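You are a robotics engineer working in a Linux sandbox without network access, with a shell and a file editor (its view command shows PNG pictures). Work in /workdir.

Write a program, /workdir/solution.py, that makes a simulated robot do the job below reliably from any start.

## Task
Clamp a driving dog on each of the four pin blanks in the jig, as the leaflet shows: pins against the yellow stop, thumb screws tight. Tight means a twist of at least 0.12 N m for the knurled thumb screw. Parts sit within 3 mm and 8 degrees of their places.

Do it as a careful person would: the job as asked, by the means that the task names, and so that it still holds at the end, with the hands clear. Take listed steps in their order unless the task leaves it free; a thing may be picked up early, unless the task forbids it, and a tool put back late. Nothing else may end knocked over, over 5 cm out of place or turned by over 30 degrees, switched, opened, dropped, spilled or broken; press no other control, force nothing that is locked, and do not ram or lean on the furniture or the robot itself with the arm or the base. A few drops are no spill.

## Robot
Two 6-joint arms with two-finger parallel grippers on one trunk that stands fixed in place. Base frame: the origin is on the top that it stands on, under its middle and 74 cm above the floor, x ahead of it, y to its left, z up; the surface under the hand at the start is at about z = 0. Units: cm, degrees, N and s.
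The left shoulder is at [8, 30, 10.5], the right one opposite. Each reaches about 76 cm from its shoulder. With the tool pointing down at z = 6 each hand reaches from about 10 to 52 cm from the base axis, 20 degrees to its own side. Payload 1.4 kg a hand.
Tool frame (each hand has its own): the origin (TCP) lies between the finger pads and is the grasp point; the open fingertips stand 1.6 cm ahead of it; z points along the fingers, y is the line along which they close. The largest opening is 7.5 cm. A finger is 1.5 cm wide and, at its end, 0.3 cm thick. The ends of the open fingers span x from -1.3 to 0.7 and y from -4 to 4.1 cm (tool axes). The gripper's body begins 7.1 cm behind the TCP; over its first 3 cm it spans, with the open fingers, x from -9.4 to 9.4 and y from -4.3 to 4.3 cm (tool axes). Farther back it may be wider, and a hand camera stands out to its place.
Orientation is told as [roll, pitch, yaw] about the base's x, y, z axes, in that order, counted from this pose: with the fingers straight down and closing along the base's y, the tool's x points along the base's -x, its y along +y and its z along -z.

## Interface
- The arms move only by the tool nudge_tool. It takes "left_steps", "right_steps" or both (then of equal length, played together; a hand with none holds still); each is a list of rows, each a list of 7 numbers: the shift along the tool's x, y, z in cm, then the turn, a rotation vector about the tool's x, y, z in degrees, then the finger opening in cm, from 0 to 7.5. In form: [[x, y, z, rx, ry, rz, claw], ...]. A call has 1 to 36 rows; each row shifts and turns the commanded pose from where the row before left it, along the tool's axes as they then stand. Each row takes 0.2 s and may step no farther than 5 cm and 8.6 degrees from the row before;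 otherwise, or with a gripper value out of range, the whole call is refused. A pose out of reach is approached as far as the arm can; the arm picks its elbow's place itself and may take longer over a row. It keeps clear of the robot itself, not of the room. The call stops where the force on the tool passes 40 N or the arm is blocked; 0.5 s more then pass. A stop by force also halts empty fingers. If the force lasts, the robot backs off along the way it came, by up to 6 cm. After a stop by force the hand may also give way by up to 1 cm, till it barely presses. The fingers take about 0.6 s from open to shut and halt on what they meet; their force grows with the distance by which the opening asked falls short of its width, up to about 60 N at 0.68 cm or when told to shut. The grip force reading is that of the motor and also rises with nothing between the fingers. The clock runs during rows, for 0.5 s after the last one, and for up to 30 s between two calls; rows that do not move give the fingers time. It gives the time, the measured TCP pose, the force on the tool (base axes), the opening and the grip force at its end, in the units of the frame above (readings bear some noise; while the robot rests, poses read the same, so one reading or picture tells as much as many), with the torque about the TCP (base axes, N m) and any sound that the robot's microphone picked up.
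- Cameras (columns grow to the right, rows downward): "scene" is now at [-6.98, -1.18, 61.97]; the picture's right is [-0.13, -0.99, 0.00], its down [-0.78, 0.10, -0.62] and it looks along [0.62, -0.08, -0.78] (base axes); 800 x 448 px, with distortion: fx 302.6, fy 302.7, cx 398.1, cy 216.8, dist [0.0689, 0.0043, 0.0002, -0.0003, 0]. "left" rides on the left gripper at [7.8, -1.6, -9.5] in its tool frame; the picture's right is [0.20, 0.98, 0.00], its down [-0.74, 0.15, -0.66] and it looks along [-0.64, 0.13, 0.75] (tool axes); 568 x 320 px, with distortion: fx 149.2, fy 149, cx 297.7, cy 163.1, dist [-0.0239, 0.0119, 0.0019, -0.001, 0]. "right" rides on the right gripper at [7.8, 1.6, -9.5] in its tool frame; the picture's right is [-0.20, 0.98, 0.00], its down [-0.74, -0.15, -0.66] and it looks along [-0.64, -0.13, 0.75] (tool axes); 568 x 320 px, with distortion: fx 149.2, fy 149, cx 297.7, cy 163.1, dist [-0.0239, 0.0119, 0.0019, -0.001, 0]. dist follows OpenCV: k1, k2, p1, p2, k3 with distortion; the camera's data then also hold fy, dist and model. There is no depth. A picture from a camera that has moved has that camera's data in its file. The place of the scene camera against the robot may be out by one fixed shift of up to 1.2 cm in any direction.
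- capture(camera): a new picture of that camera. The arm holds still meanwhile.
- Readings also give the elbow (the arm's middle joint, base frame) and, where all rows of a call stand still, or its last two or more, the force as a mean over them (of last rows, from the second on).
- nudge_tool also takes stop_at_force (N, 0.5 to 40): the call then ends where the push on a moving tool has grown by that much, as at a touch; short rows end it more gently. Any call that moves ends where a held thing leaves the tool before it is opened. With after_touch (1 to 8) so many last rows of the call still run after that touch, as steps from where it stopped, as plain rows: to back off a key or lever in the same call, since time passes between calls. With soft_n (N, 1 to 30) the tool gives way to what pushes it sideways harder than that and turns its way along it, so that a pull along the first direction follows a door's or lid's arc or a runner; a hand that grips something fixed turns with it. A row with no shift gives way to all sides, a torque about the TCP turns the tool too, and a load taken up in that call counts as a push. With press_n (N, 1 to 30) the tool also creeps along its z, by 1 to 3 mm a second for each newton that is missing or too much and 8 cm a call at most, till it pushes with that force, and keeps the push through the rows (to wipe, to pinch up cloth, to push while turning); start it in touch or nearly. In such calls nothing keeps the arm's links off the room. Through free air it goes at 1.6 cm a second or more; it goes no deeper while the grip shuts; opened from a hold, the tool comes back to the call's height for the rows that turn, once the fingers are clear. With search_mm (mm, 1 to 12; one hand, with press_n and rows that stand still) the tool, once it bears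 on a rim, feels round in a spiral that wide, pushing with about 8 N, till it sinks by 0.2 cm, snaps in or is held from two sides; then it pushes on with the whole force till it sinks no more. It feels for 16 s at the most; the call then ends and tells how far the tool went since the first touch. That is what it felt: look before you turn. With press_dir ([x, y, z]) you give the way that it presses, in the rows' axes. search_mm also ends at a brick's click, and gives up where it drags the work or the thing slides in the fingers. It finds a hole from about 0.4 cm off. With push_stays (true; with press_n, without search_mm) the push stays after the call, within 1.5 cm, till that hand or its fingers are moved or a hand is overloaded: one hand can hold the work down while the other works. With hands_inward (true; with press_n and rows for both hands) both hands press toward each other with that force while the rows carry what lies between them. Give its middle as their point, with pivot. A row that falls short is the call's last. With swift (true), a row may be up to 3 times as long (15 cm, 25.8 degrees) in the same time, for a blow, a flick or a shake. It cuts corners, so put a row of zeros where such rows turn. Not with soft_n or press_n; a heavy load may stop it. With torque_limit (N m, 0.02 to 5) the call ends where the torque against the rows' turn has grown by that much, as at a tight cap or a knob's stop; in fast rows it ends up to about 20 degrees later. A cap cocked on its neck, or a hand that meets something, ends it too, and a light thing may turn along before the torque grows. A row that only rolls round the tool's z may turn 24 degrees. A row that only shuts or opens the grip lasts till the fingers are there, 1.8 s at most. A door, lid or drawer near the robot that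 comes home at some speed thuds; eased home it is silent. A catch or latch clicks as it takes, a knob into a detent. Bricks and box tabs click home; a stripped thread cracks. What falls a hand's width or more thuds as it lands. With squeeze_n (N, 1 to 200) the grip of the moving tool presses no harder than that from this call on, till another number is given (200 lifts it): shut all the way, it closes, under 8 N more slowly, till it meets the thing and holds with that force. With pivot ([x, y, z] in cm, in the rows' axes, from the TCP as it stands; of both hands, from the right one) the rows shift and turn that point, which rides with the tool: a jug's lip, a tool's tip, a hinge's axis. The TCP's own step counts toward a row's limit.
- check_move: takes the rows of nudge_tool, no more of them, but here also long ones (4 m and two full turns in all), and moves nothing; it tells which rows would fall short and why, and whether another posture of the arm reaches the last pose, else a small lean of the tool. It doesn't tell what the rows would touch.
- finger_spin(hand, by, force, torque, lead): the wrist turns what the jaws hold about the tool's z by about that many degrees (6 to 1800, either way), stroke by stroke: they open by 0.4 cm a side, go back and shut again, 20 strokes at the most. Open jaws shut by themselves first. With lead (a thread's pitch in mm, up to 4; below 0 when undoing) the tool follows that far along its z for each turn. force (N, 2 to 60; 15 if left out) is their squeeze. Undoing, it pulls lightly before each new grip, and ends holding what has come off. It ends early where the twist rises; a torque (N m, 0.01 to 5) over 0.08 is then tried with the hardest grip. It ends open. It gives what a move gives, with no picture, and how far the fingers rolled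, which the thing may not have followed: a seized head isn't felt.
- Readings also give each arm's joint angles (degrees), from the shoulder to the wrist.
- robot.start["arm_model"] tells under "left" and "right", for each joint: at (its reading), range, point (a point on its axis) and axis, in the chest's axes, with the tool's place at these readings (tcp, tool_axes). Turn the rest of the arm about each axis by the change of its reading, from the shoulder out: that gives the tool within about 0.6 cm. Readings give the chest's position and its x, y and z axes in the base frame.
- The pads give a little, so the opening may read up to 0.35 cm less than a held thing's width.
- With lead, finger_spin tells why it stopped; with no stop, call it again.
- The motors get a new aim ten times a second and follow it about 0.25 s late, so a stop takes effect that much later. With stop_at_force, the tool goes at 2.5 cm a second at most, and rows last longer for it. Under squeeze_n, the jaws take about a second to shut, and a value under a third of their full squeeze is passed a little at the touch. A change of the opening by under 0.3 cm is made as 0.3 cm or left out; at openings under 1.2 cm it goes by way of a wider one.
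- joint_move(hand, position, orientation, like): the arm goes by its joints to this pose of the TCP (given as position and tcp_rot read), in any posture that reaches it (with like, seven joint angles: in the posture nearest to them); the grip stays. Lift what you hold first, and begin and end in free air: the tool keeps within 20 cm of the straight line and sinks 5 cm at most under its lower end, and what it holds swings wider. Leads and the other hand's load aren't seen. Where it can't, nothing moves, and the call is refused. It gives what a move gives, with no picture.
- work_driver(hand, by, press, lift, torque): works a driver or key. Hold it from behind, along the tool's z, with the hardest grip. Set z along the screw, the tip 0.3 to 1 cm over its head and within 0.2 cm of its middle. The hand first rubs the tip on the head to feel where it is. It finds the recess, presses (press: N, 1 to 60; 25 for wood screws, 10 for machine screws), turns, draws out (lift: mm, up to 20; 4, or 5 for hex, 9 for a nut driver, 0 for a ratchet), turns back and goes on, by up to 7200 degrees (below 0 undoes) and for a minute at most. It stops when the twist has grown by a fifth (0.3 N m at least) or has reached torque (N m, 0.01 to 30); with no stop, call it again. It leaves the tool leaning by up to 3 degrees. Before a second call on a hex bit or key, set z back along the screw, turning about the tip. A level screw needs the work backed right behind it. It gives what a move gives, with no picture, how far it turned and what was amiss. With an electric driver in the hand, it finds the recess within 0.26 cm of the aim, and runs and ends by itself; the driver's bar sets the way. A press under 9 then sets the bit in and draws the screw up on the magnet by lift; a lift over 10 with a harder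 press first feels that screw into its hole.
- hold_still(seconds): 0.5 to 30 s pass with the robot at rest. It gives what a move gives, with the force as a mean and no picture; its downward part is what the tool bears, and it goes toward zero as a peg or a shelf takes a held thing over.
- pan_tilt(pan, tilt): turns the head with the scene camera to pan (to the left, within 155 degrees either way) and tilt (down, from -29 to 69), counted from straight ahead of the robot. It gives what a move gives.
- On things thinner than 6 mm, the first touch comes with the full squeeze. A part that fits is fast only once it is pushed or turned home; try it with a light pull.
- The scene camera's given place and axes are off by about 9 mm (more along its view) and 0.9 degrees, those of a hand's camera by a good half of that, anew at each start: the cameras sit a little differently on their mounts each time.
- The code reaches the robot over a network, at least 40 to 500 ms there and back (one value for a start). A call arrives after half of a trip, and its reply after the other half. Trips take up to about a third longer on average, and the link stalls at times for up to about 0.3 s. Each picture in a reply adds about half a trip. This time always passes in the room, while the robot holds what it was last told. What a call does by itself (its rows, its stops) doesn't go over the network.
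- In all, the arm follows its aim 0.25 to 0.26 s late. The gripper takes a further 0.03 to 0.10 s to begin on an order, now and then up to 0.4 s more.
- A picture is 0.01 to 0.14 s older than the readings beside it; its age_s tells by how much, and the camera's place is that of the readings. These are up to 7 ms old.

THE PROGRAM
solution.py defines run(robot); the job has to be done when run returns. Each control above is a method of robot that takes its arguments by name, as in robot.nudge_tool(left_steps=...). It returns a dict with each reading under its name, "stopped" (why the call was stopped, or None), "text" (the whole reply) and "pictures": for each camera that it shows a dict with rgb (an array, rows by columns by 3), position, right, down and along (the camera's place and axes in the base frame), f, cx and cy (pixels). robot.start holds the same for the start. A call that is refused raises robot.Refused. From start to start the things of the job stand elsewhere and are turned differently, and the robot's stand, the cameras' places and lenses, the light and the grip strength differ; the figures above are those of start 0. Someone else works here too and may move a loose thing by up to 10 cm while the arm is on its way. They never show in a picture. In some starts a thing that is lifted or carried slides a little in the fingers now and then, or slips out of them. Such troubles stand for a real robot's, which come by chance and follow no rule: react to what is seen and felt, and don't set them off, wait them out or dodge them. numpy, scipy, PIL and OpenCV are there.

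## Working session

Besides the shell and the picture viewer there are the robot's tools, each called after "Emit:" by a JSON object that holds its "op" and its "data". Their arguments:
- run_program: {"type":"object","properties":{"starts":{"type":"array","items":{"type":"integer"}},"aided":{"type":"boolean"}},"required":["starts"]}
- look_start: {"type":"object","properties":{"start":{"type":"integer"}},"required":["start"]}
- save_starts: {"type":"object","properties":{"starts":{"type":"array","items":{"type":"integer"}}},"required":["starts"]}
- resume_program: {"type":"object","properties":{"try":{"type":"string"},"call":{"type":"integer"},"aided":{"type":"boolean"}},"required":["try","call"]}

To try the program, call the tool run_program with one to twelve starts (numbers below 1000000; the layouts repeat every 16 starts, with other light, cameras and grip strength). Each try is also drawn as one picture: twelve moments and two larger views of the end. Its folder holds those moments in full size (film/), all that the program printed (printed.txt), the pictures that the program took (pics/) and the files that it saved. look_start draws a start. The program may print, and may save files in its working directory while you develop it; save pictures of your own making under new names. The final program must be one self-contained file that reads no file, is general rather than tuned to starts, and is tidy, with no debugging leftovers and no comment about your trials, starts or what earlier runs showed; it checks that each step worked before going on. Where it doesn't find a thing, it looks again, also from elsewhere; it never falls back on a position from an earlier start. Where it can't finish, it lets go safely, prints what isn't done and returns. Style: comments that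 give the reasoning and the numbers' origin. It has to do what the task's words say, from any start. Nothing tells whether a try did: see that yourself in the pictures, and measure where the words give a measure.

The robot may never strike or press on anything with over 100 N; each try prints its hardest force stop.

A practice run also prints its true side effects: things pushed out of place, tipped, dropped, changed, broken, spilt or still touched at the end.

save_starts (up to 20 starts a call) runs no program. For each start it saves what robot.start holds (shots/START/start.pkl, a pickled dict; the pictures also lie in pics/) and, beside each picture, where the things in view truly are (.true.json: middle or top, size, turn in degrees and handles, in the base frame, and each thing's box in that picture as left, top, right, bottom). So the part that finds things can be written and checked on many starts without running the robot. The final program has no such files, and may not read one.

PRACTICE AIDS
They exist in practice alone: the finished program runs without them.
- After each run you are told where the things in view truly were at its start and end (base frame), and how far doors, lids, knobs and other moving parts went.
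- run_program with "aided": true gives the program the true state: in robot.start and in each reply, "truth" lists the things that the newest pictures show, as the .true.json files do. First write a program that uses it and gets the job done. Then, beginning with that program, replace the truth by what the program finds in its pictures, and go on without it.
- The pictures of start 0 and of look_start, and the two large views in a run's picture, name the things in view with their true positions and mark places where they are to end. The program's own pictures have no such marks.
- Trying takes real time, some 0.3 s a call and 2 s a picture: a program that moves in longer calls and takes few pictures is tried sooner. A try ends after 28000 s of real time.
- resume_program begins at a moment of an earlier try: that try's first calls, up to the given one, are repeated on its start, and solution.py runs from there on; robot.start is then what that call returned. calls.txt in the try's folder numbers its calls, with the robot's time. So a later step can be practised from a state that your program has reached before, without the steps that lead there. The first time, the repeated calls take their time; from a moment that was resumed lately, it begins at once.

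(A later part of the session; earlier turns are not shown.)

```bash
cd /workdir; cat src/g_*.py src/h_*.py src/i_*.py
```

```text
# ---------------------------------------------------------------------------------- the arms

def camera_pose(picture):
    axes = np.c_[picture['right'], picture['down'], picture['along']]
    return frame(picture['position'], Rotation.from_matrix(axes).as_matrix())


def finger_shape(width):
    """The fingers' outline as their own camera sees it."""
    tip, toe, knee, hip = (.49, .08, 1.61), (.6, .29, 1.52), (.66, .76, -1.31), (.7, 1.92, -4.2)
    heel, back = (-.73, .08, 1.62), (-4, .08, -2.88)
    lines = [(tip, toe), (toe, knee), (knee, hip)] + [(heel, tip), (back, heel)] * (width > 4.4)
    shape, seen = Shape(), np.array([1., 0, -1])
    for side in (-1, 1):
        for ends in (np.array(lines) + (0, width / 2, 0)) * (1, side, 1):
            shape.edges.append((*ends, seen, seen, False))
    shape.lumps.append(np.zeros((1, 4)))
    return shape.done()


# How far a command must lead each joint to move it down and up, at first; each move refines it.
LEAD = np.outer((-1, 1), (.45, 1.05, 1.05, .95, .7, .7))
# Friction grows with the load on a joint. The lead's factor with no load, and for each unit of it:
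IDLE, LOADED = np.array([1, .15, .1, .85, 1, 1]), np.array([0, .85, .95, 1.3, 0, 0])
BACK = 4.5  # an empty hand comes and goes along its fingers, from this far


class Arm:
    """An arm with its camera: where it truly is, and how to get it where it should be."""

    def __init__(self, robot, belief, side):
        self.robot, self.belief, self.side = robot, belief, side
        self.chain = Chain(robot.start, side)
        # The readings miss a zero offset, play in the gears and sag under the hand's weight in
        # each joint, and a small shift and tilt of the whole arm. The sizes were measured by
        # looking at the jig from many postures.
        self.offset = belief.add([1.2] * 6)
        self.play = belief.add([.03, .02, .02, .02, .03, .03])
        self.sag = belief.add([0, .3, .4, .7, 1, 2])
        belief.x[self.play], belief.x[self.sag] = (.13, .03, .01, .02, .04, .04), (0, .3, 0, 1.3, 1.9, 2.5)
        self.stand = Thing(belief, 'stand', belief, frame(self.chain.base), (.2, .2, .2, .7, .9, 0))
        self.lean = np.zeros(6)  # which end of its play each joint is at, from -1 to 1
        self.q, self.held = None, None
        self.read(robot.start)
        self.aim, self.rest = self.reading, self.q  # the commanded pose, and the same in angles
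        mount = inv(self.reading) @ camera_pose(robot.start['pictures'][side])
        self.eye = Thing(belief, 'camera', self, mount, [.45] * 3 + [.5] * 3)
        self.fingers = Thing(belief, 'fingers', self)
        self.claw = min(self.width, 7.5)
        self.lead = LEAD

    def read(self, reply):
        axes = Rotation.from_euler('xyz', reply[self.side + '_tcp_rot'], degrees=True).as_matrix()
        self.reading = frame(reply[self.side + '_position'], axes) @ DOWNWARD
        self.width, self.twist = reply[self.side + '_width'], reply[self.side + '_moment'][2]
        # The angles come in tenths of a degree, nearly a millimetre at the hand. The position
        # comes ten times finer, so it is used to sharpen them.
        q = np.array(reply[self.side + '_joint angles'])[JOINTS]
        trust = np.repeat((5., 1.), 3)
        slopes = self.chain.jacobian(q) * trust[:, None]
        miss = gap(self.chain.tool(q), self.reading) * trust
        self.note(q + np.linalg.solve(slopes.T @ slopes + np.eye(6), slopes.T @ miss))

    def note(self, q):
        """Follows the joints through their play; the error model ages as they move."""
        if self.q is not None:
            play = np.maximum(abs(self.belief.x[self.play]), .03)
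            self.lean = np.clip(self.lean + (q - self.q) / play, -1, 1)
            # No weight holds the base joint at one end of its play, so it is the least sure.
            self.loosen(np.minimum(np.sqrt(abs(q - self.q)) * (.1, .025, .025, .025, .03, .025), .15))
        self.q, self.load = q, self.weight(q)

    def loosen(self, spread):
        self.belief.loosen(self.offset, spread)

    def weight(self, q):
        """The lever of the hand's weight about each joint, in units of 30 cm."""
        points, axes, tool = self.chain.joints(q)
        return (np.cross(apply(tool, (-4, 0, -10)) - points, -UP) * axes).sum(1) / 30

    def error(self, lean, load):
        x = self.belief.x
        return x[self.offset] - x[self.play] * lean + x[self.sag] * load

    def angles(self):
        """The joints' true angles."""
        return self.q + self.error(self.lean, self.load)

    def footing(self):
        """What turns poses that the chain gives into true ones."""
        return self.stand.pose() @ frame(-self.chain.base)

    def pose(self):
        return self.footing() @ self.chain.tool(self.angles())

    def unknowns(self):
        return np.r_[self.offset, self.play, self.sag, self.stand.index]

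    def solve(self, poses):
        return self.chain.solve(inv(self.footing()) @ poses)

    def behind(self, pose, back=BACK):
        """The pose drawn back along the fingers, as far as the joints' limits allow."""
        poses = line(pose, pose @ shift(z=-back), 9)
        return poses[max(np.cumprod(self.chain.margin(self.solve(poses)) > 1).sum() - 1, 0)]

    def balls(self, postures, hand):
        centres, radii = self.chain.balls(postures, hand)
        return apply(self.footing(), centres), radii

    def hand(self, width, camera=True):
        """The hand's balls at an opening."""
        balls = HAND_BALLS[:, :4].copy()
        balls[:, 1] += HAND_BALLS[:, 4] * width / 2
        if camera:
            eye = self.eye.local()
            balls = np.r_[balls, [[*apply(eye, (0, 0, -.9)), 1.6], [3, eye[1, 3] / 2, -11, 1.2]]]
        return balls

    def send(self, commands, **options):
        """Sends joint commands as rows of tool steps, keeping exact track of the commanded pose."""
        rows = []
        for aim in self.chain.tool(np.array(commands)):
            count = int(max(norm(gap(self.aim, aim).reshape(2, 3)) / (4.95, 8.4))) + 1
            for part in line(self.aim, aim, count):
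                row = np.rint(gap(self.aim, part) * np.repeat((100, 10), 3)) / np.repeat((100, 10), 3)
                rows.append([*row.tolist(), float(self.claw)])
                self.aim = self.aim @ step(row)
        self.rest = commands[-1]
        for k in range(0, len(rows), 36):
            reply = self.robot.nudge_tool(**{self.side + '_steps': rows[k:k + 36]}, **options)
            if reply['stopped'] or 'out of reach' in reply['text']:
                self.read(reply)
                self.resync()
                raise Stopped(f"{self.side} arm: {reply['stopped'] or 'out of reach'}")
        return reply

    def resync(self):
        """After a stop the commanded pose is unknown; a move to where the hand stands sets it anew."""
        place = self.reading[:3, 3].tolist()
        axes = Rotation.from_matrix((self.reading @ DOWNWARD)[:3, :3]).as_euler('xyz', degrees=True)
        self.aim, self.rest = self.reading, self.q
        like = np.insert(self.q, 2, 0).tolist()
        with suppress(self.robot.Refused):
            self.read(self.robot.joint_move(hand=self.side, position=place, orientation=axes.tolist(), like=like))

    def check(self, postures):
        if self.chain.margin(np.array(postures)).min() < -5:
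            raise Trouble(f'that is out of reach of the {self.side} arm')

    def move(self, postures, hold=1, free=True, **options):
        """Leads the joints through true postures, one a row, and returns how far each fell short.

        A joint moves only while its command leads it by more than its friction takes, so the
        command runs ahead of each moving joint. In the last row it drops back, or the joint
        would creep on. In free air, what the joints fall short by corrects the lead.
        """
        self.check(postures)
        at, lean, way = self.angles(), self.lean, np.zeros(6)
        begin, command, commands, readings = self.q, self.rest, [], []
        for goal in postures:
            moving = abs(goal - at) > .03
            way = np.where(moving, np.sign(goal - at), way)
            at, lean = np.where(moving, goal, at), np.where(moving, way, lean)
            load = self.weight(goal)
            readings.append(at - self.error(lean, load))
            leads = self.lead * (IDLE + LOADED * abs(load))
            lead = np.where(way > 0, leads[1], leads[0])
            command = np.where(moving, readings[-1] + lead, command)
            commands.append(command)
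        rest = np.where(way == 0, command, readings[-1] + .3 * lead + .7 * leads.mean(0))
        reply = self.send(commands + [command] * hold + [rest], **options)
        for q in readings[:-1]:
            self.note(q)
        self.read(reply)
        short = (readings[-1] - self.q) * abs(way)
        if free:
            stuck = (abs(self.q - begin) < .04) & (short * way > 0)
            change = np.clip(.5 * short + .06 * way * stuck, -.25, .25)
            self.lead = np.clip(self.lead + change * np.array([way < 0, way > 0]), LEAD - 1, LEAD + 1)
        return short

    def glide(self, path, pace=1., **options):
        """Follows a chain of postures at an even speed, starting and ending gently."""
        self.check(path)
        path = np.r_[[self.angles()], path]
        tools = self.chain.tool(path)
        steps = np.array([norm(gap(a, b).reshape(2, 3)) for a, b in zip(tools, tools[1:])])
        effort = np.r_[0, np.cumsum((steps / (4.2, 7)).max(1) + 1e-6)] / pace
        count = int(effort[-1] + 1.8)
        speeds = np.minimum(np.minimum(np.arange(count) + 1, count - np.arange(count)), 2)
        marks = np.cumsum(speeds) / speeds.sum() * effort[-1]
        return self.move(np.transpose([np.interp(marks, effort, joint) for joint in path.T]), **options)

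    def straight(self, goal, pace=.3, **options):
        """Takes the tool to a pose along a straight line."""
        return self.glide(self.solve(line(self.pose(), goal, 8)), pace, **options)

    def posture_for(self, point, target, joints):
        """The posture that brings a point of the tool nearest to a target by these joints alone."""
        q, target = self.angles(), apply(inv(self.footing()), target)
        for _ in range(4):
            points, axes, tool = self.chain.joints(q)
            tip = apply(tool, point)
            levers = np.radians(np.cross(axes, tip - points))[joints].T
            rows = [2] if len(joints) == 1 else [0, 1, 2]  # one joint alone only sets the height
            q[joints] += np.linalg.lstsq(levers[rows], (target - tip)[rows], rcond=.05)[0]
        return q

    def place_of(self, point, q):
        return apply(self.footing() @ self.chain.tool(q), point)

    def trim(self, point, target, within, level=False):
        """Lines a point of the tool up with a target, and returns the miss that is left.

        Each joint slips in jerks of some 0.2 degrees. That is 2 mm for the large ones but under
        1 mm for the wrist, so the wrist does the aiming. The shoulder moves the hand almost
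        straight up and down. It only follows if level is asked for; otherwise the aim is at
        the spot where the point will arrive once the shoulder alone lowers it.
        """
        for attempt in range(10):
            q = self.angles()
            miss = self.place_of(point, self.posture_for(point, target, [1])) - target
            high = level and abs(self.place_of(point, q)[2] - target[2]) > 1.5 * within
            if norm(miss) < within * (1 + attempt / 15) and not high or attempt == 9:
                return norm(miss)
            upright = self.pose()[2, 2] < -.45  # a level tool's wrist cannot move it outward
            goal = self.posture_for(point, target, [1, 3 if upright else 2, 4])
            goal = np.where(abs(goal - q) > (9, 0, .6 * within, 1.2 * within, 1.5 * within, 9), goal, q)
            if not high:
                goal[1] = q[1]
            self.move([goal], hold=int(abs(goal - q).max() > .25))

    def relax(self):
        """Takes the push off whatever the hand touches."""
        self.read(self.send([self.q + self.lead.mean(0)] * 2))

    def grip(self, squeeze):
        """Shuts the fingers with a force and returns the opening they come to rest at."""
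        self.claw = 0
        self.read(self.send([self.rest] * 4, squeeze_n=squeeze))
        return self.width

    def open(self, width):
        self.held = None
        for _ in range(2):
            if self.claw != width or abs(self.width - width) > .5:
                self.claw = width
                # While a push bends the wrist by 3 degrees, the robot calls its pose out of reach.
                with suppress(Stopped):
                    self.read(self.send([self.rest] * 2))


# ---------------------------------------------------------------------------- keeping clear

FAR = 4.  # clearances beyond this are all the same
LEVERS = np.array([.75, .75, .6, .42, .3, .17])  # cm that the hand moves for a degree of each joint
TUCKED = (-28, 126, 80, 90)  # shoulder, elbow and wrist with the hand drawn in to 13 cm

BEARINGS = np.array([turn(z=yaw)[:2, 0] for yaw in range(0, 360, 15)]).T


def extent(centres, radii):
    """How far a set of balls reaches toward each bearing."""
    return (centres[..., :2] @ BEARINGS + radii[:, None]).max(-2)


def apart(a, a_radii, b, b_radii):
    """The least gap between two sets of balls, for each of many postures."""
    squares = norm(a)[..., None] ** 2 + norm(b)[:, None] ** 2 - 2 * a @ b.transpose(0, 2, 1)
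    return (np.sqrt(abs(squares)) - a_radii[:, None] - b_radii).min((1, 2))


class Room:
    """What one arm has to keep clear of, and ways through it."""

    def __init__(self, bench, arm, width, skip=(), alone=False, loaded=False):
        self.arm, self.hand, self.open_to = arm, arm.hand(width), bench.open_to()
        if loaded and arm.held:
            balls = PART_BALLS[arm.held.kind]
            self.hand = np.r_[self.hand, np.c_[apply(arm.held.local(), balls[:, :3]), balls[:, 3]]]
        self.outer = (self.hand[:, 3] > .6) | (self.hand[:, 2] > 1)
        # The leaflet is light and only roughly known, and the robot stops well short of itself.
        self.solids = []
        for thing in bench.things:
            if thing.known() and thing not in skip and thing is not arm.held:
                pose, pad = thing.pose(), 1.5 * (thing is bench.leaflet)
                self.solids += [(pose @ middle, half, round_, pad) for middle, half, round_ in thing.shape.bounds]
        self.balls = MAST + (0, 0, 0, 2)
        for other in bench.arms:
            if other is not arm:
                centres, radii = other.balls(other.angles(), other.hand(other.width)[::3])
                self.balls = np.r_[self.balls, np.c_[centres, radii + 5][:2 if alone else None]]
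        self.middles = np.array([pose[:3, 3] for pose, *_ in self.solids]).reshape(-1, 3)
        self.extents = np.array([abs(pose[:3, :3]) @ half + pad for pose, half, _, pad in self.solids]).reshape(-1, 3)

    def clearance(self, postures, floor=0.):
        """The least distance from the arm to anything, for each posture."""
        centres, radii = self.arm.balls(postures, self.hand)
        links = len(LINK_BALLS)
        least = np.minimum((centres[:, links:, 2] - radii[links:]).min(1) - floor, FAR)
        least = np.minimum(least, apart(centres[:, 2:], radii[2:], self.balls[None, :, :3], self.balls[:, 3]))
        # The robot keeps the hand off its own arm by the readings, up to 0.7 cm beyond these balls.
        # That gap is known exactly, so it counts threefold.
        own = self.arm.chain.balls(postures - self.arm.error(0, self.arm.load), self.hand[self.outer])[0]
        least = np.minimum(least, 3 * apart(own[:, links:], self.hand[self.outer, 3], own[:, :6], radii[:6] + .7))
        low, high = (centres - radii[:, None]).min(1) - FAR, (centres + radii[:, None]).max(1) + FAR
        for (pose, half, round_, pad), middle, extent in zip(self.solids, self.middles, self.extents):
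            near = np.flatnonzero(((low < middle + extent) & (high > middle - extent)).all(1))
            which, ball = np.nonzero(centres[near, :, 2] - radii < middle[2] + extent[2] + FAR)
            if len(which):
                out = abs((centres[near[which], ball] - middle) @ pose[:3, :3])
                if round_:
                    out[:, 0], out[:, 1] = norm(out[:, :2]), 0
                out -= half
                np.minimum.at(least, near[which],
                              norm(np.maximum(out, 0)) + np.minimum(out.max(1), 0) - radii[ball] - pad)
        return least

    def beyond(self, postures, limit):
        return (extent(*self.arm.balls(postures, self.hand)) - limit).max(1)

    def route(self, goal):
        """Postures that lead to the goal well clear of everything.

        The ends may lie in tight spots; the clearance asked for grows with the distance from them.
        The floor is raised by the height of a store that may not have been seen. A wall may stand
        wherever nothing is known to be, so the arm swings out no farther than the ends need.
        """
        ends = np.array([self.arm.angles(), goal])
        tight = self.clearance(ends, 3)
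        limit = np.maximum(self.open_to, extent(*self.arm.balls(ends, self.hand)).max(0))
        for wanted, growth, slack in ((3.3, .25, .3), (2.2, .12, .3), (1.2, .05, 1), (.6, 0, 8)):
            def lack(postures):
                away = norm((postures[:, None] - ends) * LEVERS)
                needed = np.minimum((tight - .15 + growth * away).min(1), wanted)
                return np.maximum(needed - self.clearance(postures, 3), self.beyond(postures, limit) - slack)

            way = between(*ends)
            if lack(way).max() > 0:
                way = shortest_way(np.r_[ends, self.waypoints(ends)], lack)
            if way is not None:
                return way
        raise Trouble(f'no clear way for the {self.arm.side} arm')

    def waypoints(self, ends):
        """Random postures about the straight way, mostly higher, and some with the hand drawn in."""
        rng = np.random.default_rng(0)
        share = np.clip(rng.uniform(-.3, 1.3, (600, 1)), 0, 1)
        nodes = ends[0] + share * (ends[1] - ends[0])
        spread = rng.uniform(.1, 1, share.shape) ** 2 * np.full(6, 30)
        nodes[::4, 1:5], spread[::4] = TUCKED, (8, 5, 5, 5, 5, 35)
        nodes += rng.normal((0, -.5, 0, 0, 0, 0), 1, nodes.shape) * spread
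        return nodes[self.arm.chain.margin(nodes) > 3]


def between(a, b):
    return np.linspace(a, b, int(norm((b - a) * LEVERS) / 1.5) + 3)[1:]


def shortest_way(nodes, lack):
    """The shortest way from the first posture to the second by way of the others, or None.

    lack tells how much clearance postures are short of. Legs are checked only once they are wanted.
    """
    nodes = np.r_[nodes[:2], nodes[2:][lack(nodes[2:]) <= 0]]
    lengths = norm((nodes[:, None] - nodes) * LEVERS) + 1e-6
    costs, checked = lengths + 4, set()
    for _ in range(150):
        before, chain = dijkstra(costs, indices=0, return_predecessors=True)[1], [1]
        while chain[0] > 0:
            chain.insert(0, before[chain[0]])
        if chain[0] < 0:
            break
        legs = {(a, b): between(nodes[a], nodes[b]) for a, b in zip(chain, chain[1:])}
        for leg in legs.keys() - checked:
            short = lack(legs[leg])
            if short.max() <= 0:
                checked.add(leg)
                continue
            # Other legs that pass close to the same spot would fail there too.
            away = norm((nodes - legs[leg][short.argmax()]) * LEVERS)[:, None] ** 2
            along = np.clip((away - away.T) / (2 * lengths) + lengths / 2, 0, lengths)
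            passing = away - along * ((away - away.T) / lengths + lengths - along)
            costs[passing < (1.6 * short.max()) ** 2] = costs[leg] = 0
        if checked.issuperset(legs):
            return np.concatenate(list(legs.values()))
    return None
# --------------------------------------------------------------------------- choosing a grasp

def grips(kind):
    """The ways to hold a part, as (tool pose in the part's frame, width held, opening, cost).

    The tool may lean about the line along which it closes; upright is best, since the camera
    then looks down the way that the part will go.
    """
    options = []
    for lean in np.arange(-67.5, 68, 7.5):
        tilted, cost = DOWNWARD @ turn(y=lean), (lean / 35) ** 2
        if kind == 'dog':
            # Flat pads on the ring's faces square it up; the tips stay above the jig's cheeks.
            options.append((turn(z=90) @ tilted @ shift(.2, 0, -1.2), 1.38, 2.5, cost))
            options += [(turn(x=roll) @ tilted @ shift(.1, 0, -.8), 3.4, 4.5, cost + 3 + abs(roll) / 15)
                        for roll in (-30, -15, 0, 15, 30)]
        elif kind == 'screw':
            # The tips reach just past the head's underside, which is 5 mm above the block.
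            options += [(tilted @ shift(.1, 0, -depth), 2 * HEAD_RADIUS, 3.2, cost + 3 * (depth - 1))
                        for depth in (1, 1.25)]
        else:
            # A pin is best held in the middle; its end is for when nothing else is within reach.
            options += [(shift(along) @ tilted @ shift(.1, 0, -1), 2 * PIN_RADIUS, 2.3, cost + (along / 2) ** 2)
                        for along in (-6.2, -2.4, -1.6, -.8, 0, .8, 1.6, 2.4, 6.2)]
    return options


def twins(kind):
    """The turns that leave a part looking the same, and the cost of each."""
    if kind == 'dog':
        return [(turn(z=yaw), 0) for yaw in (0, 180)]
    if kind == 'screw':
        return [(turn(z=yaw), 0) for yaw in range(0, 360, 10)]
    return [(turn(z=yaw) @ turn(x=roll), (roll / 30) ** 2) for yaw in (0, 180) for roll in range(-63, 64, 9)]


def grasp_costs(room, place, turns, holds, path=(), spare=0., back=BACK):
    """The cost of having a part at a place, for each hold (rows) and each of its turns (columns).

    The hand must get there along its fingers, and also have room with the part at the poses in path.
    """
    arm = room.arm
    tools, *carried = [pose @ np.array([t for t, _ in turns]) @ holds[:, None] for pose in (place, *path)]
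    ways = [tools, tools @ shift(z=-back / 2), tools @ shift(z=-back), *carried]
    postures = arm.solve(np.array(ways))
    margin = arm.chain.margin(postures).min(0)
    cost = np.where(margin > 3, 6 / np.maximum(margin, 3) + [c for _, c in turns], np.inf)
    # A wrist bent far aside aims coarsely; a stretched elbow swings wide for a small step.
    cost += np.nan_to_num(((postures[0, ..., 4] - 90) / 45) ** 2 + (30 / postures[0, ..., 2]) ** 2)
    least = np.full(cost.shape, FAR)
    for way, needed in zip(postures, [.15, .25, .6] + [.15 + (way - place)[2, 3] / 10 for way in path]):
        fine = np.isfinite(cost)
        if fine.any():
            least[fine] = np.minimum(least[fine], room.clearance(way[fine]) - needed - spare)
            cost[least < 0] = np.inf
    return cost + 2 * np.exp(-abs(least) / .25)


def snapped(kind, width):
    """How shutting fingers move a part: to their middle, and square to their pads."""
    def snap(pose):
        axis, closing = pose[:3, 2 if kind == 'screw' else 0], np.array([0., 1, 0])
        flat = kind == 'dog' and width < 2
        goal = closing * np.sign(axis[1]) if flat else unit(axis * (1, 0, 1))
        swing = np.cross(axis, goal)
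        axes = turn(*unit(swing) * angle(axis, goal))[:3, :3] @ pose[:3, :3]
        squared = [axes[0], axes[2]] if flat else [np.cross(goal, closing) @ axes]
        fixed = [np.r_[axes[1], 0, 0, 0]] + [np.r_[0, 0, 0, v] for v in squared]
        return frame(pose[:3, 3] * (1, 0, 1), axes), np.array(fixed)
    return snap
```

```bash
cd /workdir; cat src/j_*.py src/k_*.py src/l_*.py
```

```text
# --------------------------------------------------------------------------- finding the things

ON_TABLE = np.array([1, 1, .03, .05, .05, 5])  # a thing that stands flat can only slide and turn
IN_STORE = {'dog': (.05, .05, .03, 1, 1, 3), 'pin': (.15, .06, .03, 0, .2, .6),
            'screw': (.05, .05, .03, 1.5, 1.5, 0)}
SYMMETRY = {'jig': 360, 'leaflet': 360, 'dog block': 180, 'pin rest': 180, 'screw block': 90}
MAST = np.array([(0, 0, 1, 6.3), (-1, 0, 6, 4.5)] + [(-z / 4, 0, z, 3.3) for z in range(10, 45, 4)])


class Bench:
    """The robot and the things before it, as far as they are known."""

    def __init__(self, robot):
        self.robot, self.belief = robot, Belief()
        belief = self.belief
        self.arms = [Arm(robot, belief, side) for side in ('left', 'right')]
        head = Thing(belief, 'head', belief, spread=[.6] * 3 + [0] * 3)
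        self.overhead = Thing(belief, 'camera', head, spread=[.5, .5, .8, .6, .6, .6])
        self.jig, self.leaflet = Thing(belief, 'jig'), Thing(belief, 'leaflet')
        self.stores = {kind: Thing(belief, name) for kind, name in STORES.items()}
        self.parts = {kind: [Thing(belief, kind, store, place, IN_STORE[kind]) for place in PLACES[kind]]
                      for kind, store in self.stores.items()}
        self.things = [self.jig, self.leaflet, *self.stores.values(), *sum(self.parts.values(), [])]
        # No wall stands where the arms were at first, nor within elbow room of their bases.
        self.unwalled = [extent(*arm.balls(arm.angles(), arm.hand(arm.width))) for arm in self.arms]
        self.unwalled.append(extent(np.array([arm.chain.base for arm in self.arms]), np.full(2, 16)))

    def open_to(self):
        """How far toward each bearing there is no wall. Walls aren't sought in the pictures."""
        places = [thing.pose()[:2, 3] for thing in self.things if thing.known()]
        return np.max(self.unwalled + [place @ BEARINGS + 5 for place in places], 0)

    def group(self, thing):
        """The thing and the parts that rest on it."""
        return [thing] + [part for part in self.things if part.parent is thing]

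    def view(self, arm=None, picture=None):
        """A new picture from an arm's camera or, with no arm, from the head's."""
        name = arm.side if arm else 'scene'
        picture = picture or self.robot.capture(camera=name)['pictures'][name]
        if not arm:
            self.overhead.nominal = camera_pose(picture)
        centres, radii = [MAST[:, :3]], [MAST[:, 3]]
        for other in self.arms:
            c, r = other.balls(other.angles(), other.hand(other.width, other is not arm))
            if other is arm:  # its own hand is known to the pixel, and its links are behind it
                c, r = np.delete(c, range(7, 14), 0), np.delete(r, range(7, 14)) + .17
            centres.append(c)
            radii.append(r + (other is not arm))
        balls = np.concatenate(centres), np.concatenate(radii)
        return View(picture, arm.eye if arm else self.overhead, self.things, balls)

    def find(self, thing, view):
        """Seeks a thing that stands on the table all over a picture; tells whether it was found."""
        before = thing.parent and thing.local()
        group, kind = self.group(thing), thing.kind
        thing.parent = None
        doubt, yaws = np.zeros(TABLE.shape[:2]), [(yaw, 0) for yaw in range(0, SYMMETRY[kind], 6)]
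        for other in (self.jig, *self.stores.values()):
            if other.known():
                middle, half, _ = other.shape.hull
                doubt += 9 * (abs(apply(inv(other.pose() @ middle), TABLE)) < half + 3)[..., :2].all(2)
        if before is not None:  # it is moved by 10 cm at most, and its last parts don't tell its turn
            doubt += .15 * ramp(norm(TABLE - before[:3, 3]), 12, 25)
            heading = gap(np.eye(4), before)[5]
            yaws = [(heading + yaw, min(abs(yaw) / 300, .1)) for yaw in range(-180, 180, 6)]
        marks = pattern(kind, [part.nominal for part in group[1:]])
        spread, best = ON_TABLE * (1 if thing is self.jig or len(group) == 5 else 2), None
        for _, (score, place) in zip(range(3), TopView(view).candidates(marks, yaws, doubt)):
            if score < .15 or best and score < .7 * best[2]:
                break
            # Four dogs stand in a square, but their block and their rings are not square.
            for pose in (place, place @ turn(z=90))[:1 + (kind == 'dog block' and len(group) == 5)]:
                thing.put(self.belief, pose, spread)
                fit = view.fit(group)
                # Clutter can pass either test, but it doesn't do well in both.
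                likely = fit.count > 60 and fit.quality + min(score, .5) > 1.05
                if likely and (not best or fit.merit() > best[0].merit()):
                    best = fit, pose, score
        if best:
            thing.put(self.belief, best[1], ON_TABLE * (9, 9, 1, 1, 1, 4))
            view.accept(thing, best[0])
        elif before is None:
            thing.parent = None
        else:
            thing.put(self.belief, before, ON_TABLE)
        return bool(best)
# ------------------------------------------------------------------------ looking and moving

# The share of an outline's points that lie on edges. Chance alone gives up to 0.25 at a given
# place, and up to 0.45 at the best place that a search can find. A store that has been moved
# still matches in part where it was, so it must do somewhat better than a small part.
SEEN, STILL_THERE, FOUND = .33, .4, .5
# Hands drawn in, as (distance from the arm's base, height, lean of the fingers from straight down).
LOOKOUTS, UPRIGHT = [(18, 18, 15), (25, 22, 25)], (26, 60, 90)


class Worker(Bench):
    """Moves the arms about the bench and keeps the estimate true by looking."""

    def spot(self, view, thing, *spreads, group=None, doubted=None):
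        """Fits a thing where it is believed to be or, if that fits better, moved by a spread.

        With doubted, it is that arm's errors that are spread instead.
        """
        cov, best = self.belief.cov, None
        for k, spread in enumerate((0, *spreads)):
            self.belief.cov = cov.copy()
            (doubted or thing).loosen(spread)
            fit = view.fit(group or [thing])
            merit = fit.merit() - k * (2 + .04 * fit.count)
            needed = FOUND if k else SEEN if thing.kind in STORES else STILL_THERE
            if fit.quality > needed and (not best or merit > best[0]):
                best = merit, fit, self.belief.cov
            if fit.quality > .75:
                break
        self.belief.cov = best[2] if best else cov
        if best:
            view.accept(thing, best[1])

    def look(self, arm, picture=None):
        """A view from a hand. Its fingers tell how its camera sits on it."""
        view = self.view(arm, picture)
        if not arm.held:
            arm.fingers.shape = finger_shape(arm.width)
            self.spot(view, arm.fingers)
        return view

    def room(self, arm, **options):
        return Room(self, arm, max(arm.width, arm.claw), loaded=True, **options)

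    def go(self, arm, posture):
        arm.check(posture)
        arm.glide(self.room(arm).route(posture))

    def stand_off(self, arm, pose):
        """A posture back from a pose that is safe while the arm may still be 2 cm wrong."""
        poses = np.array([shift(z=up) @ pose @ shift(z=-back) for up in (0, 2, 4, 6) for back in (0, 2, 4, 6, 9)])
        postures = arm.solve(poses)
        worth = np.minimum(self.room(arm).clearance(np.nan_to_num(postures)), 3.5) - norm(poses[:, :3, 3] - pose[:3, 3]) / 10
        return postures[np.argmax(np.where(arm.chain.margin(postures) > 3, worth, -99))]

    def folded(self, arm, folds):
        """The postures with the hand drawn in that are clear of all things and of any wall."""
        poses = [shift(*arm.chain.base[:2]) @ turn(z=yaw) @ shift(reach, 0, height) @ turn(y=-lean) @ DOWNWARD
                 for yaw in range(-100, 101, 10) for reach, height, lean in folds]
        postures, room = arm.solve(np.array(poses)), self.room(arm)
        postures = postures[arm.chain.margin(postures) > 3]
        clearance = np.minimum(room.clearance(postures), 3.5 - room.beyond(postures, room.open_to))
        return postures[clearance >= min(3.5, clearance.max())]

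    def park(self, arm, places):
        """Folds an arm away from the places where the other will work, which then stands 32 cm tall."""
        postures = np.r_[[arm.angles()], self.folded(arm, LOOKOUTS + [UPRIGHT])]
        away = arm.chain.tool(postures)[:, None, :3, 3] - np.array(places) * (1, 1, 0)
        away[..., 2] = np.maximum(away[..., 2] - 32, 0)
        best = np.argmax(np.minimum(norm(away).min(1), 28) - norm((postures - arm.angles()) * LEVERS) / 10)
        if norm(postures[best] - postures[0]) > 5:
            self.go(arm, postures[best])

    def make_room(self, arm, *places):
        self.park(self.arms[arm is self.arms[0]], [self.heart(), *places])

    def lookouts(self):
        """Ever new views: from the head, from the hands, and with each arm folded in and swung about."""
        yield self.view()
        for arm in self.arms:
            yield self.look(arm)
        used = {arm: [] for arm in self.arms}
        for _ in range(4):
            for arm in sorted(self.arms, key=lambda arm: norm(arm.chain.base - self.heart())):
                postures = self.folded(arm, LOOKOUTS)
                swing = abs(postures[:, :1] - [arm.q[0], *used[arm]])
                fresh = (swing[:, 1:] > 25).all(1)
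                if fresh.any():
                    self.go(arm, postures[fresh][swing[fresh, 0].argmin()])
                    used[arm].append(arm.q[0])
                    yield self.view()
                    yield self.look(arm)
        pan, tilt = self.robot.start['head pan, tilt']
        for aside in (35, -35, 0):
            self.robot.pan_tilt(pan=pan + aside, tilt=tilt - abs(aside) / 3)
            yield self.view()

    def close_views(self, point, count=3):
        """Views of a spot from 8 cm beyond the fingers, each from another side."""
        yaws = np.repeat(np.arange(0, 360, 20), 6)
        leans = np.tile(np.arange(-60, 41, 20), 18)
        poses = np.array([frame(point) @ turn(z=yaw) @ turn(y=lean) @ DOWNWARD @ shift(z=-8)
                          for yaw, lean in zip(yaws, leans)])
        for arm in sorted(self.arms, key=lambda arm: norm(arm.chain.base - point)):
            postures = arm.solve(poses)
            fine = arm.chain.margin(postures) > 5
            fine[fine] = self.room(arm, alone=True).clearance(postures[fine]) > 2
            while fine.any() and count:
                self.make_room(arm, point)
                effort = norm((postures - arm.angles()) * LEVERS) + abs(leans)
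                best = np.where(fine, effort, np.inf).argmin()
                self.go(arm, postures[best])
                yield self.look(arm)
                fine &= np.cos(np.radians(yaws - yaws[best])) < .55
                count -= 1

    def heart(self):
        return self.jig.pose()[:3, 3] if self.jig.known() else np.zeros(3)

    def seek(self, things):
        """Looks from one place after another till all these things are found."""
        things = list(things)
        for view in self.lookouts() if things else ():
            if not self.leaflet.known():
                self.find(self.leaflet, view)
            things = [thing for thing in things if not self.find(thing, view)]
            if not things:
                break
        if things:
            raise Trouble('not found: ' + ', '.join(thing.kind for thing in things))

    def survey(self):
        start = self.robot.start['pictures']
        for arm in self.arms:
            self.look(arm, start[arm.side])
        view = self.view(None, start['scene'])
        missing = [thing for thing in (self.jig, self.leaflet, *self.stores.values()) if not self.find(thing, view)]
        if self.leaflet in missing:  # it is tall and easily toppled, so look farther out for it too
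            missing.remove(self.leaflet)
            pan, tilt = self.robot.start['head pan, tilt']
            self.robot.pan_tilt(pan=pan, tilt=tilt - 20)
            self.find(self.leaflet, self.view())
            self.robot.pan_tilt(pan=pan, tilt=tilt)
        self.seek(missing)


# -------------------------------------------------------------------------- taking and putting

SQUEEZE = {'dog': 35, 'pin': 50, 'screw': 35}  # all steel; a pin held off its middle needs the most
SLIPPED = np.array([.4, .4, .4, 8, 8, 8])
TIPS = {'dog': TAIL, 'screw': SHANK}  # how far below its origin the end is that goes into a hole
LIFTS = {'dog': 4.5, 'pin': 2.5, 'screw': 2.8}  # enough to get a part out of any hole or notch


class Grasp:
    """An arm's hold on a part: one of its grips, taken on one of its twins."""

    def __init__(self, arm, part, grip, twin):
        self.arm, self.part, self.twin = arm, part, twin
        self.hold, self.width, self.opening = twin @ grip[0], grip[1], grip[2]


class Handler(Worker):
    """Takes parts from where they are and puts them into holes and notches."""

    def see_home(self, view, home):
        """Fits what a part rests on, or is to rest on. Of those only the stores can be moved."""
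        arm, group = view.eye.parent, self.group(home)
        if home.kind in STORES.values():
            if not (self.spot(view, home, ON_TABLE / 3, ON_TABLE * 2, group=group)
                    or self.spot(view, home, .4, 1.2, group=group, doubted=arm)):
                raise Missing(home)
        elif not self.spot(view, self.jig, .4, 1.2, doubted=arm) and view.fit([self.jig]).count > 150:
            raise Missing(self.jig)
        elif home is not self.jig:
            self.spot(view, home)

    def see_part(self, view, part, *spreads):
        if part.kind not in STORES:
            self.see_home(view, part)
            return True
        self.see_home(view, part.parent)
        return self.spot(view, part, *spreads)

    def see_held(self, arm, home):
        view = self.look(arm)
        self.see_home(view, home)
        return self.spot(view, arm.held, SLIPPED / 3, SLIPPED)

    def reach(self, grasp):
        """Brings the open fingers round the part, looking at it ever closer."""
        arm, part = grasp.arm, grasp.part

        def pose(back):
            return part.pose() @ grasp.hold @ shift(z=-back)

        arm.open(grasp.opening)
        if not norm((arm.solve(arm.behind(pose(0))) - arm.angles()) * LEVERS) < 10:
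            self.go(arm, self.stand_off(arm, arm.behind(pose(0))))
            self.see_part(self.look(arm), part)
        self.go(arm, arm.solve(arm.behind(pose(0))))
        seen = self.see_part(self.look(arm), part)
        arm.straight(arm.behind(pose(0), 2.5))
        if not (self.see_part(self.look(arm), part) or seen):
            raise Missing(part)
        arm.straight(pose(0), .15)
        arm.trim(np.array([0, 0, 1.]), pose(-1)[:3, 3], .08, level=True)
        if norm((arm.pose() - pose(0))[:3] @ (0, 0, 1, 1)) > .3:
            raise Trouble(f'the fingers do not get round the {part.kind}')

    @staticmethod
    def squeeze(grasp, force):
        width = grasp.arm.grip(force)
        if not -.4 < width - grasp.width < .15:
            grasp.arm.open(grasp.opening)
            raise Trouble(f'the fingers shut to {width} cm on the {grasp.part.kind}')

    def clasp(self, grasp, force):
        arm, part = grasp.arm, grasp.part
        self.squeeze(grasp, force)
        part.pass_to(arm, (.03, .03, .03, .5, .5, .5), snapped(part.kind, grasp.width))
        arm.held = part

    def take(self, grasp):
        arm, home = grasp.arm, grasp.part.parent
        self.reach(grasp)
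        self.clasp(grasp, SQUEEZE[grasp.part.kind])
        arm.straight(shift(z=LIFTS[grasp.part.kind]) @ arm.pose(), .2)
        home.loosen(ON_TABLE * (.1, .1, 0, 0, 0, .1))  # it may have been dragged a little

    def way_in(self, kind, place):
        """The poses, counted from a place, by which a part comes down to it."""
        if kind != 'pin':
            return np.array([shift(z=LIFTS[kind] + .3)])
        if min(norm((apply(place, (-PIN_HALF, 0, 0)) - arm.chain.base)[:2]) for arm in self.arms) > 9:
            return np.array([shift(z=3), shift(z=1.1)])
        # A shoulder overhangs the place of the pin's rear end, so that end goes in first, under it.
        return np.array([shift(-PIN_HALF, 0, .7) @ turn(y=-tilt) @ shift(PIN_HALF + ahead)
                         for tilt, ahead in ((12, 3), (12, 0), (4, 0))])

    def bring(self, grasp, home, seat, way):
        """Carries the held part through poses near a seat on home, looking again at each.

        Returns the handiest twin of the seat.
        """
        arm, part = grasp.arm, grasp.part
        turns, place = [(t @ inv(grasp.twin), cost) for t, cost in twins(part.kind)], home.pose() @ seat
        cost = grasp_costs(Room(self, arm, grasp.opening), place, turns, inv(part.local())[None], place @ way, -.2)
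        if not np.isfinite(cost.min()):
            raise Trouble(f'there is no room to put the {part.kind} down')
        twin = turns[cost.argmin()][0]

        def tool(offset):
            return home.pose() @ seat @ offset @ twin @ inv(part.local())

        self.go(arm, self.stand_off(arm, tool(way[0])))
        self.see_held(arm, home)
        self.go(arm, arm.solve(tool(way[0])))
        self.see_held(arm, home)
        for offset in way[1:]:
            arm.straight(tool(offset), .2)
            self.see_held(arm, home)
        return seat @ twin

    def probe(self, arm, home, mouth, aside):
        """Aims the held part's tip at the mouth of a hole, sinks it, and returns how deep it got."""
        part, tip = arm.held, np.array([0, 0, -TIPS[arm.held.kind]])
        # The hover is the posture of first touch with the shoulder alone turned back.
        q = arm.solve(home.pose() @ mouth @ frame(-tip) @ inv(part.local()))
        point = apply(part.local(), tip)
        q[1] += .65 / (arm.place_of(point, q + (0, 1, 0, 0, 0, 0)) - arm.place_of(point, q))[2]
        arm.glide([q], .25)
        for _ in range(4):
            self.see_held(arm, home)
            before, point, target = arm.q, apply(part.local(), tip), (home.pose() @ mouth)[:3, 3]
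            arm.trim(point, target + aside, .035)
            if abs(arm.q - before).max() < .05:
                break
        arm.move(np.linspace(arm.angles(), arm.posture_for(point, target - .9 * UP, [1]), 6)[1:], hold=2, free=False)
        return target[2] - arm.place_of(point, arm.angles())[2]

    def insert(self, grasp, home, seat, depth):
        """Puts the held dog or screw into a hole that takes so much of it, and lets go."""
        arm, part = grasp.arm, grasp.part
        seat = self.bring(grasp, home, seat, self.way_in(part.kind, home.pose() @ seat))
        mouth = seat @ shift(z=depth - TIPS[part.kind])
        # The camera is least sure along its own line of sight, so later tries feel along that.
        along = unit(arm.eye.pose()[:3, 2] * (1, 1, 0))
        across = np.cross(UP, along)
        for x, y in ((0, 0), (0, 0), (.1, 0), (-.1, 0), (0, .1), (0, -.1), (.2, 0), (-.2, 0), (.3, 0), (-.3, 0)):
            # On the rim the arm gives way by 2 mm; in the hole it gets 7 mm deep or more.
            if self.probe(arm, home, mouth, x * along + y * across) > .5:
                break
        else:
            raise Trouble(f'the {part.kind} does not find its hole')
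        if depth > 1:
            arm.straight(shift(z=.1) @ home.pose() @ seat @ inv(part.local()), .15, free=False)
        arm.relax()

    def lay(self, grasp, home, seat):
        """Lowers the held pin into its V blocks or notches."""
        arm, pin = grasp.arm, grasp.part
        seat = self.bring(grasp, home, seat, self.way_in('pin', home.pose() @ seat))
        arm.straight(shift(z=-.05) @ home.pose() @ seat @ inv(pin.local()), .1, free=False)
        arm.relax()

    def let_go(self, grasp, home, seat, spread):
        """Leaves the part to settle on its seat, draws back, and tells whether it is seen there."""
        arm, part = grasp.arm, grasp.part
        arm.open(grasp.opening)
        part.put(home, seat, spread)
        arm.straight(arm.behind(arm.pose()))
        return self.see_part(self.look(arm), part)
```

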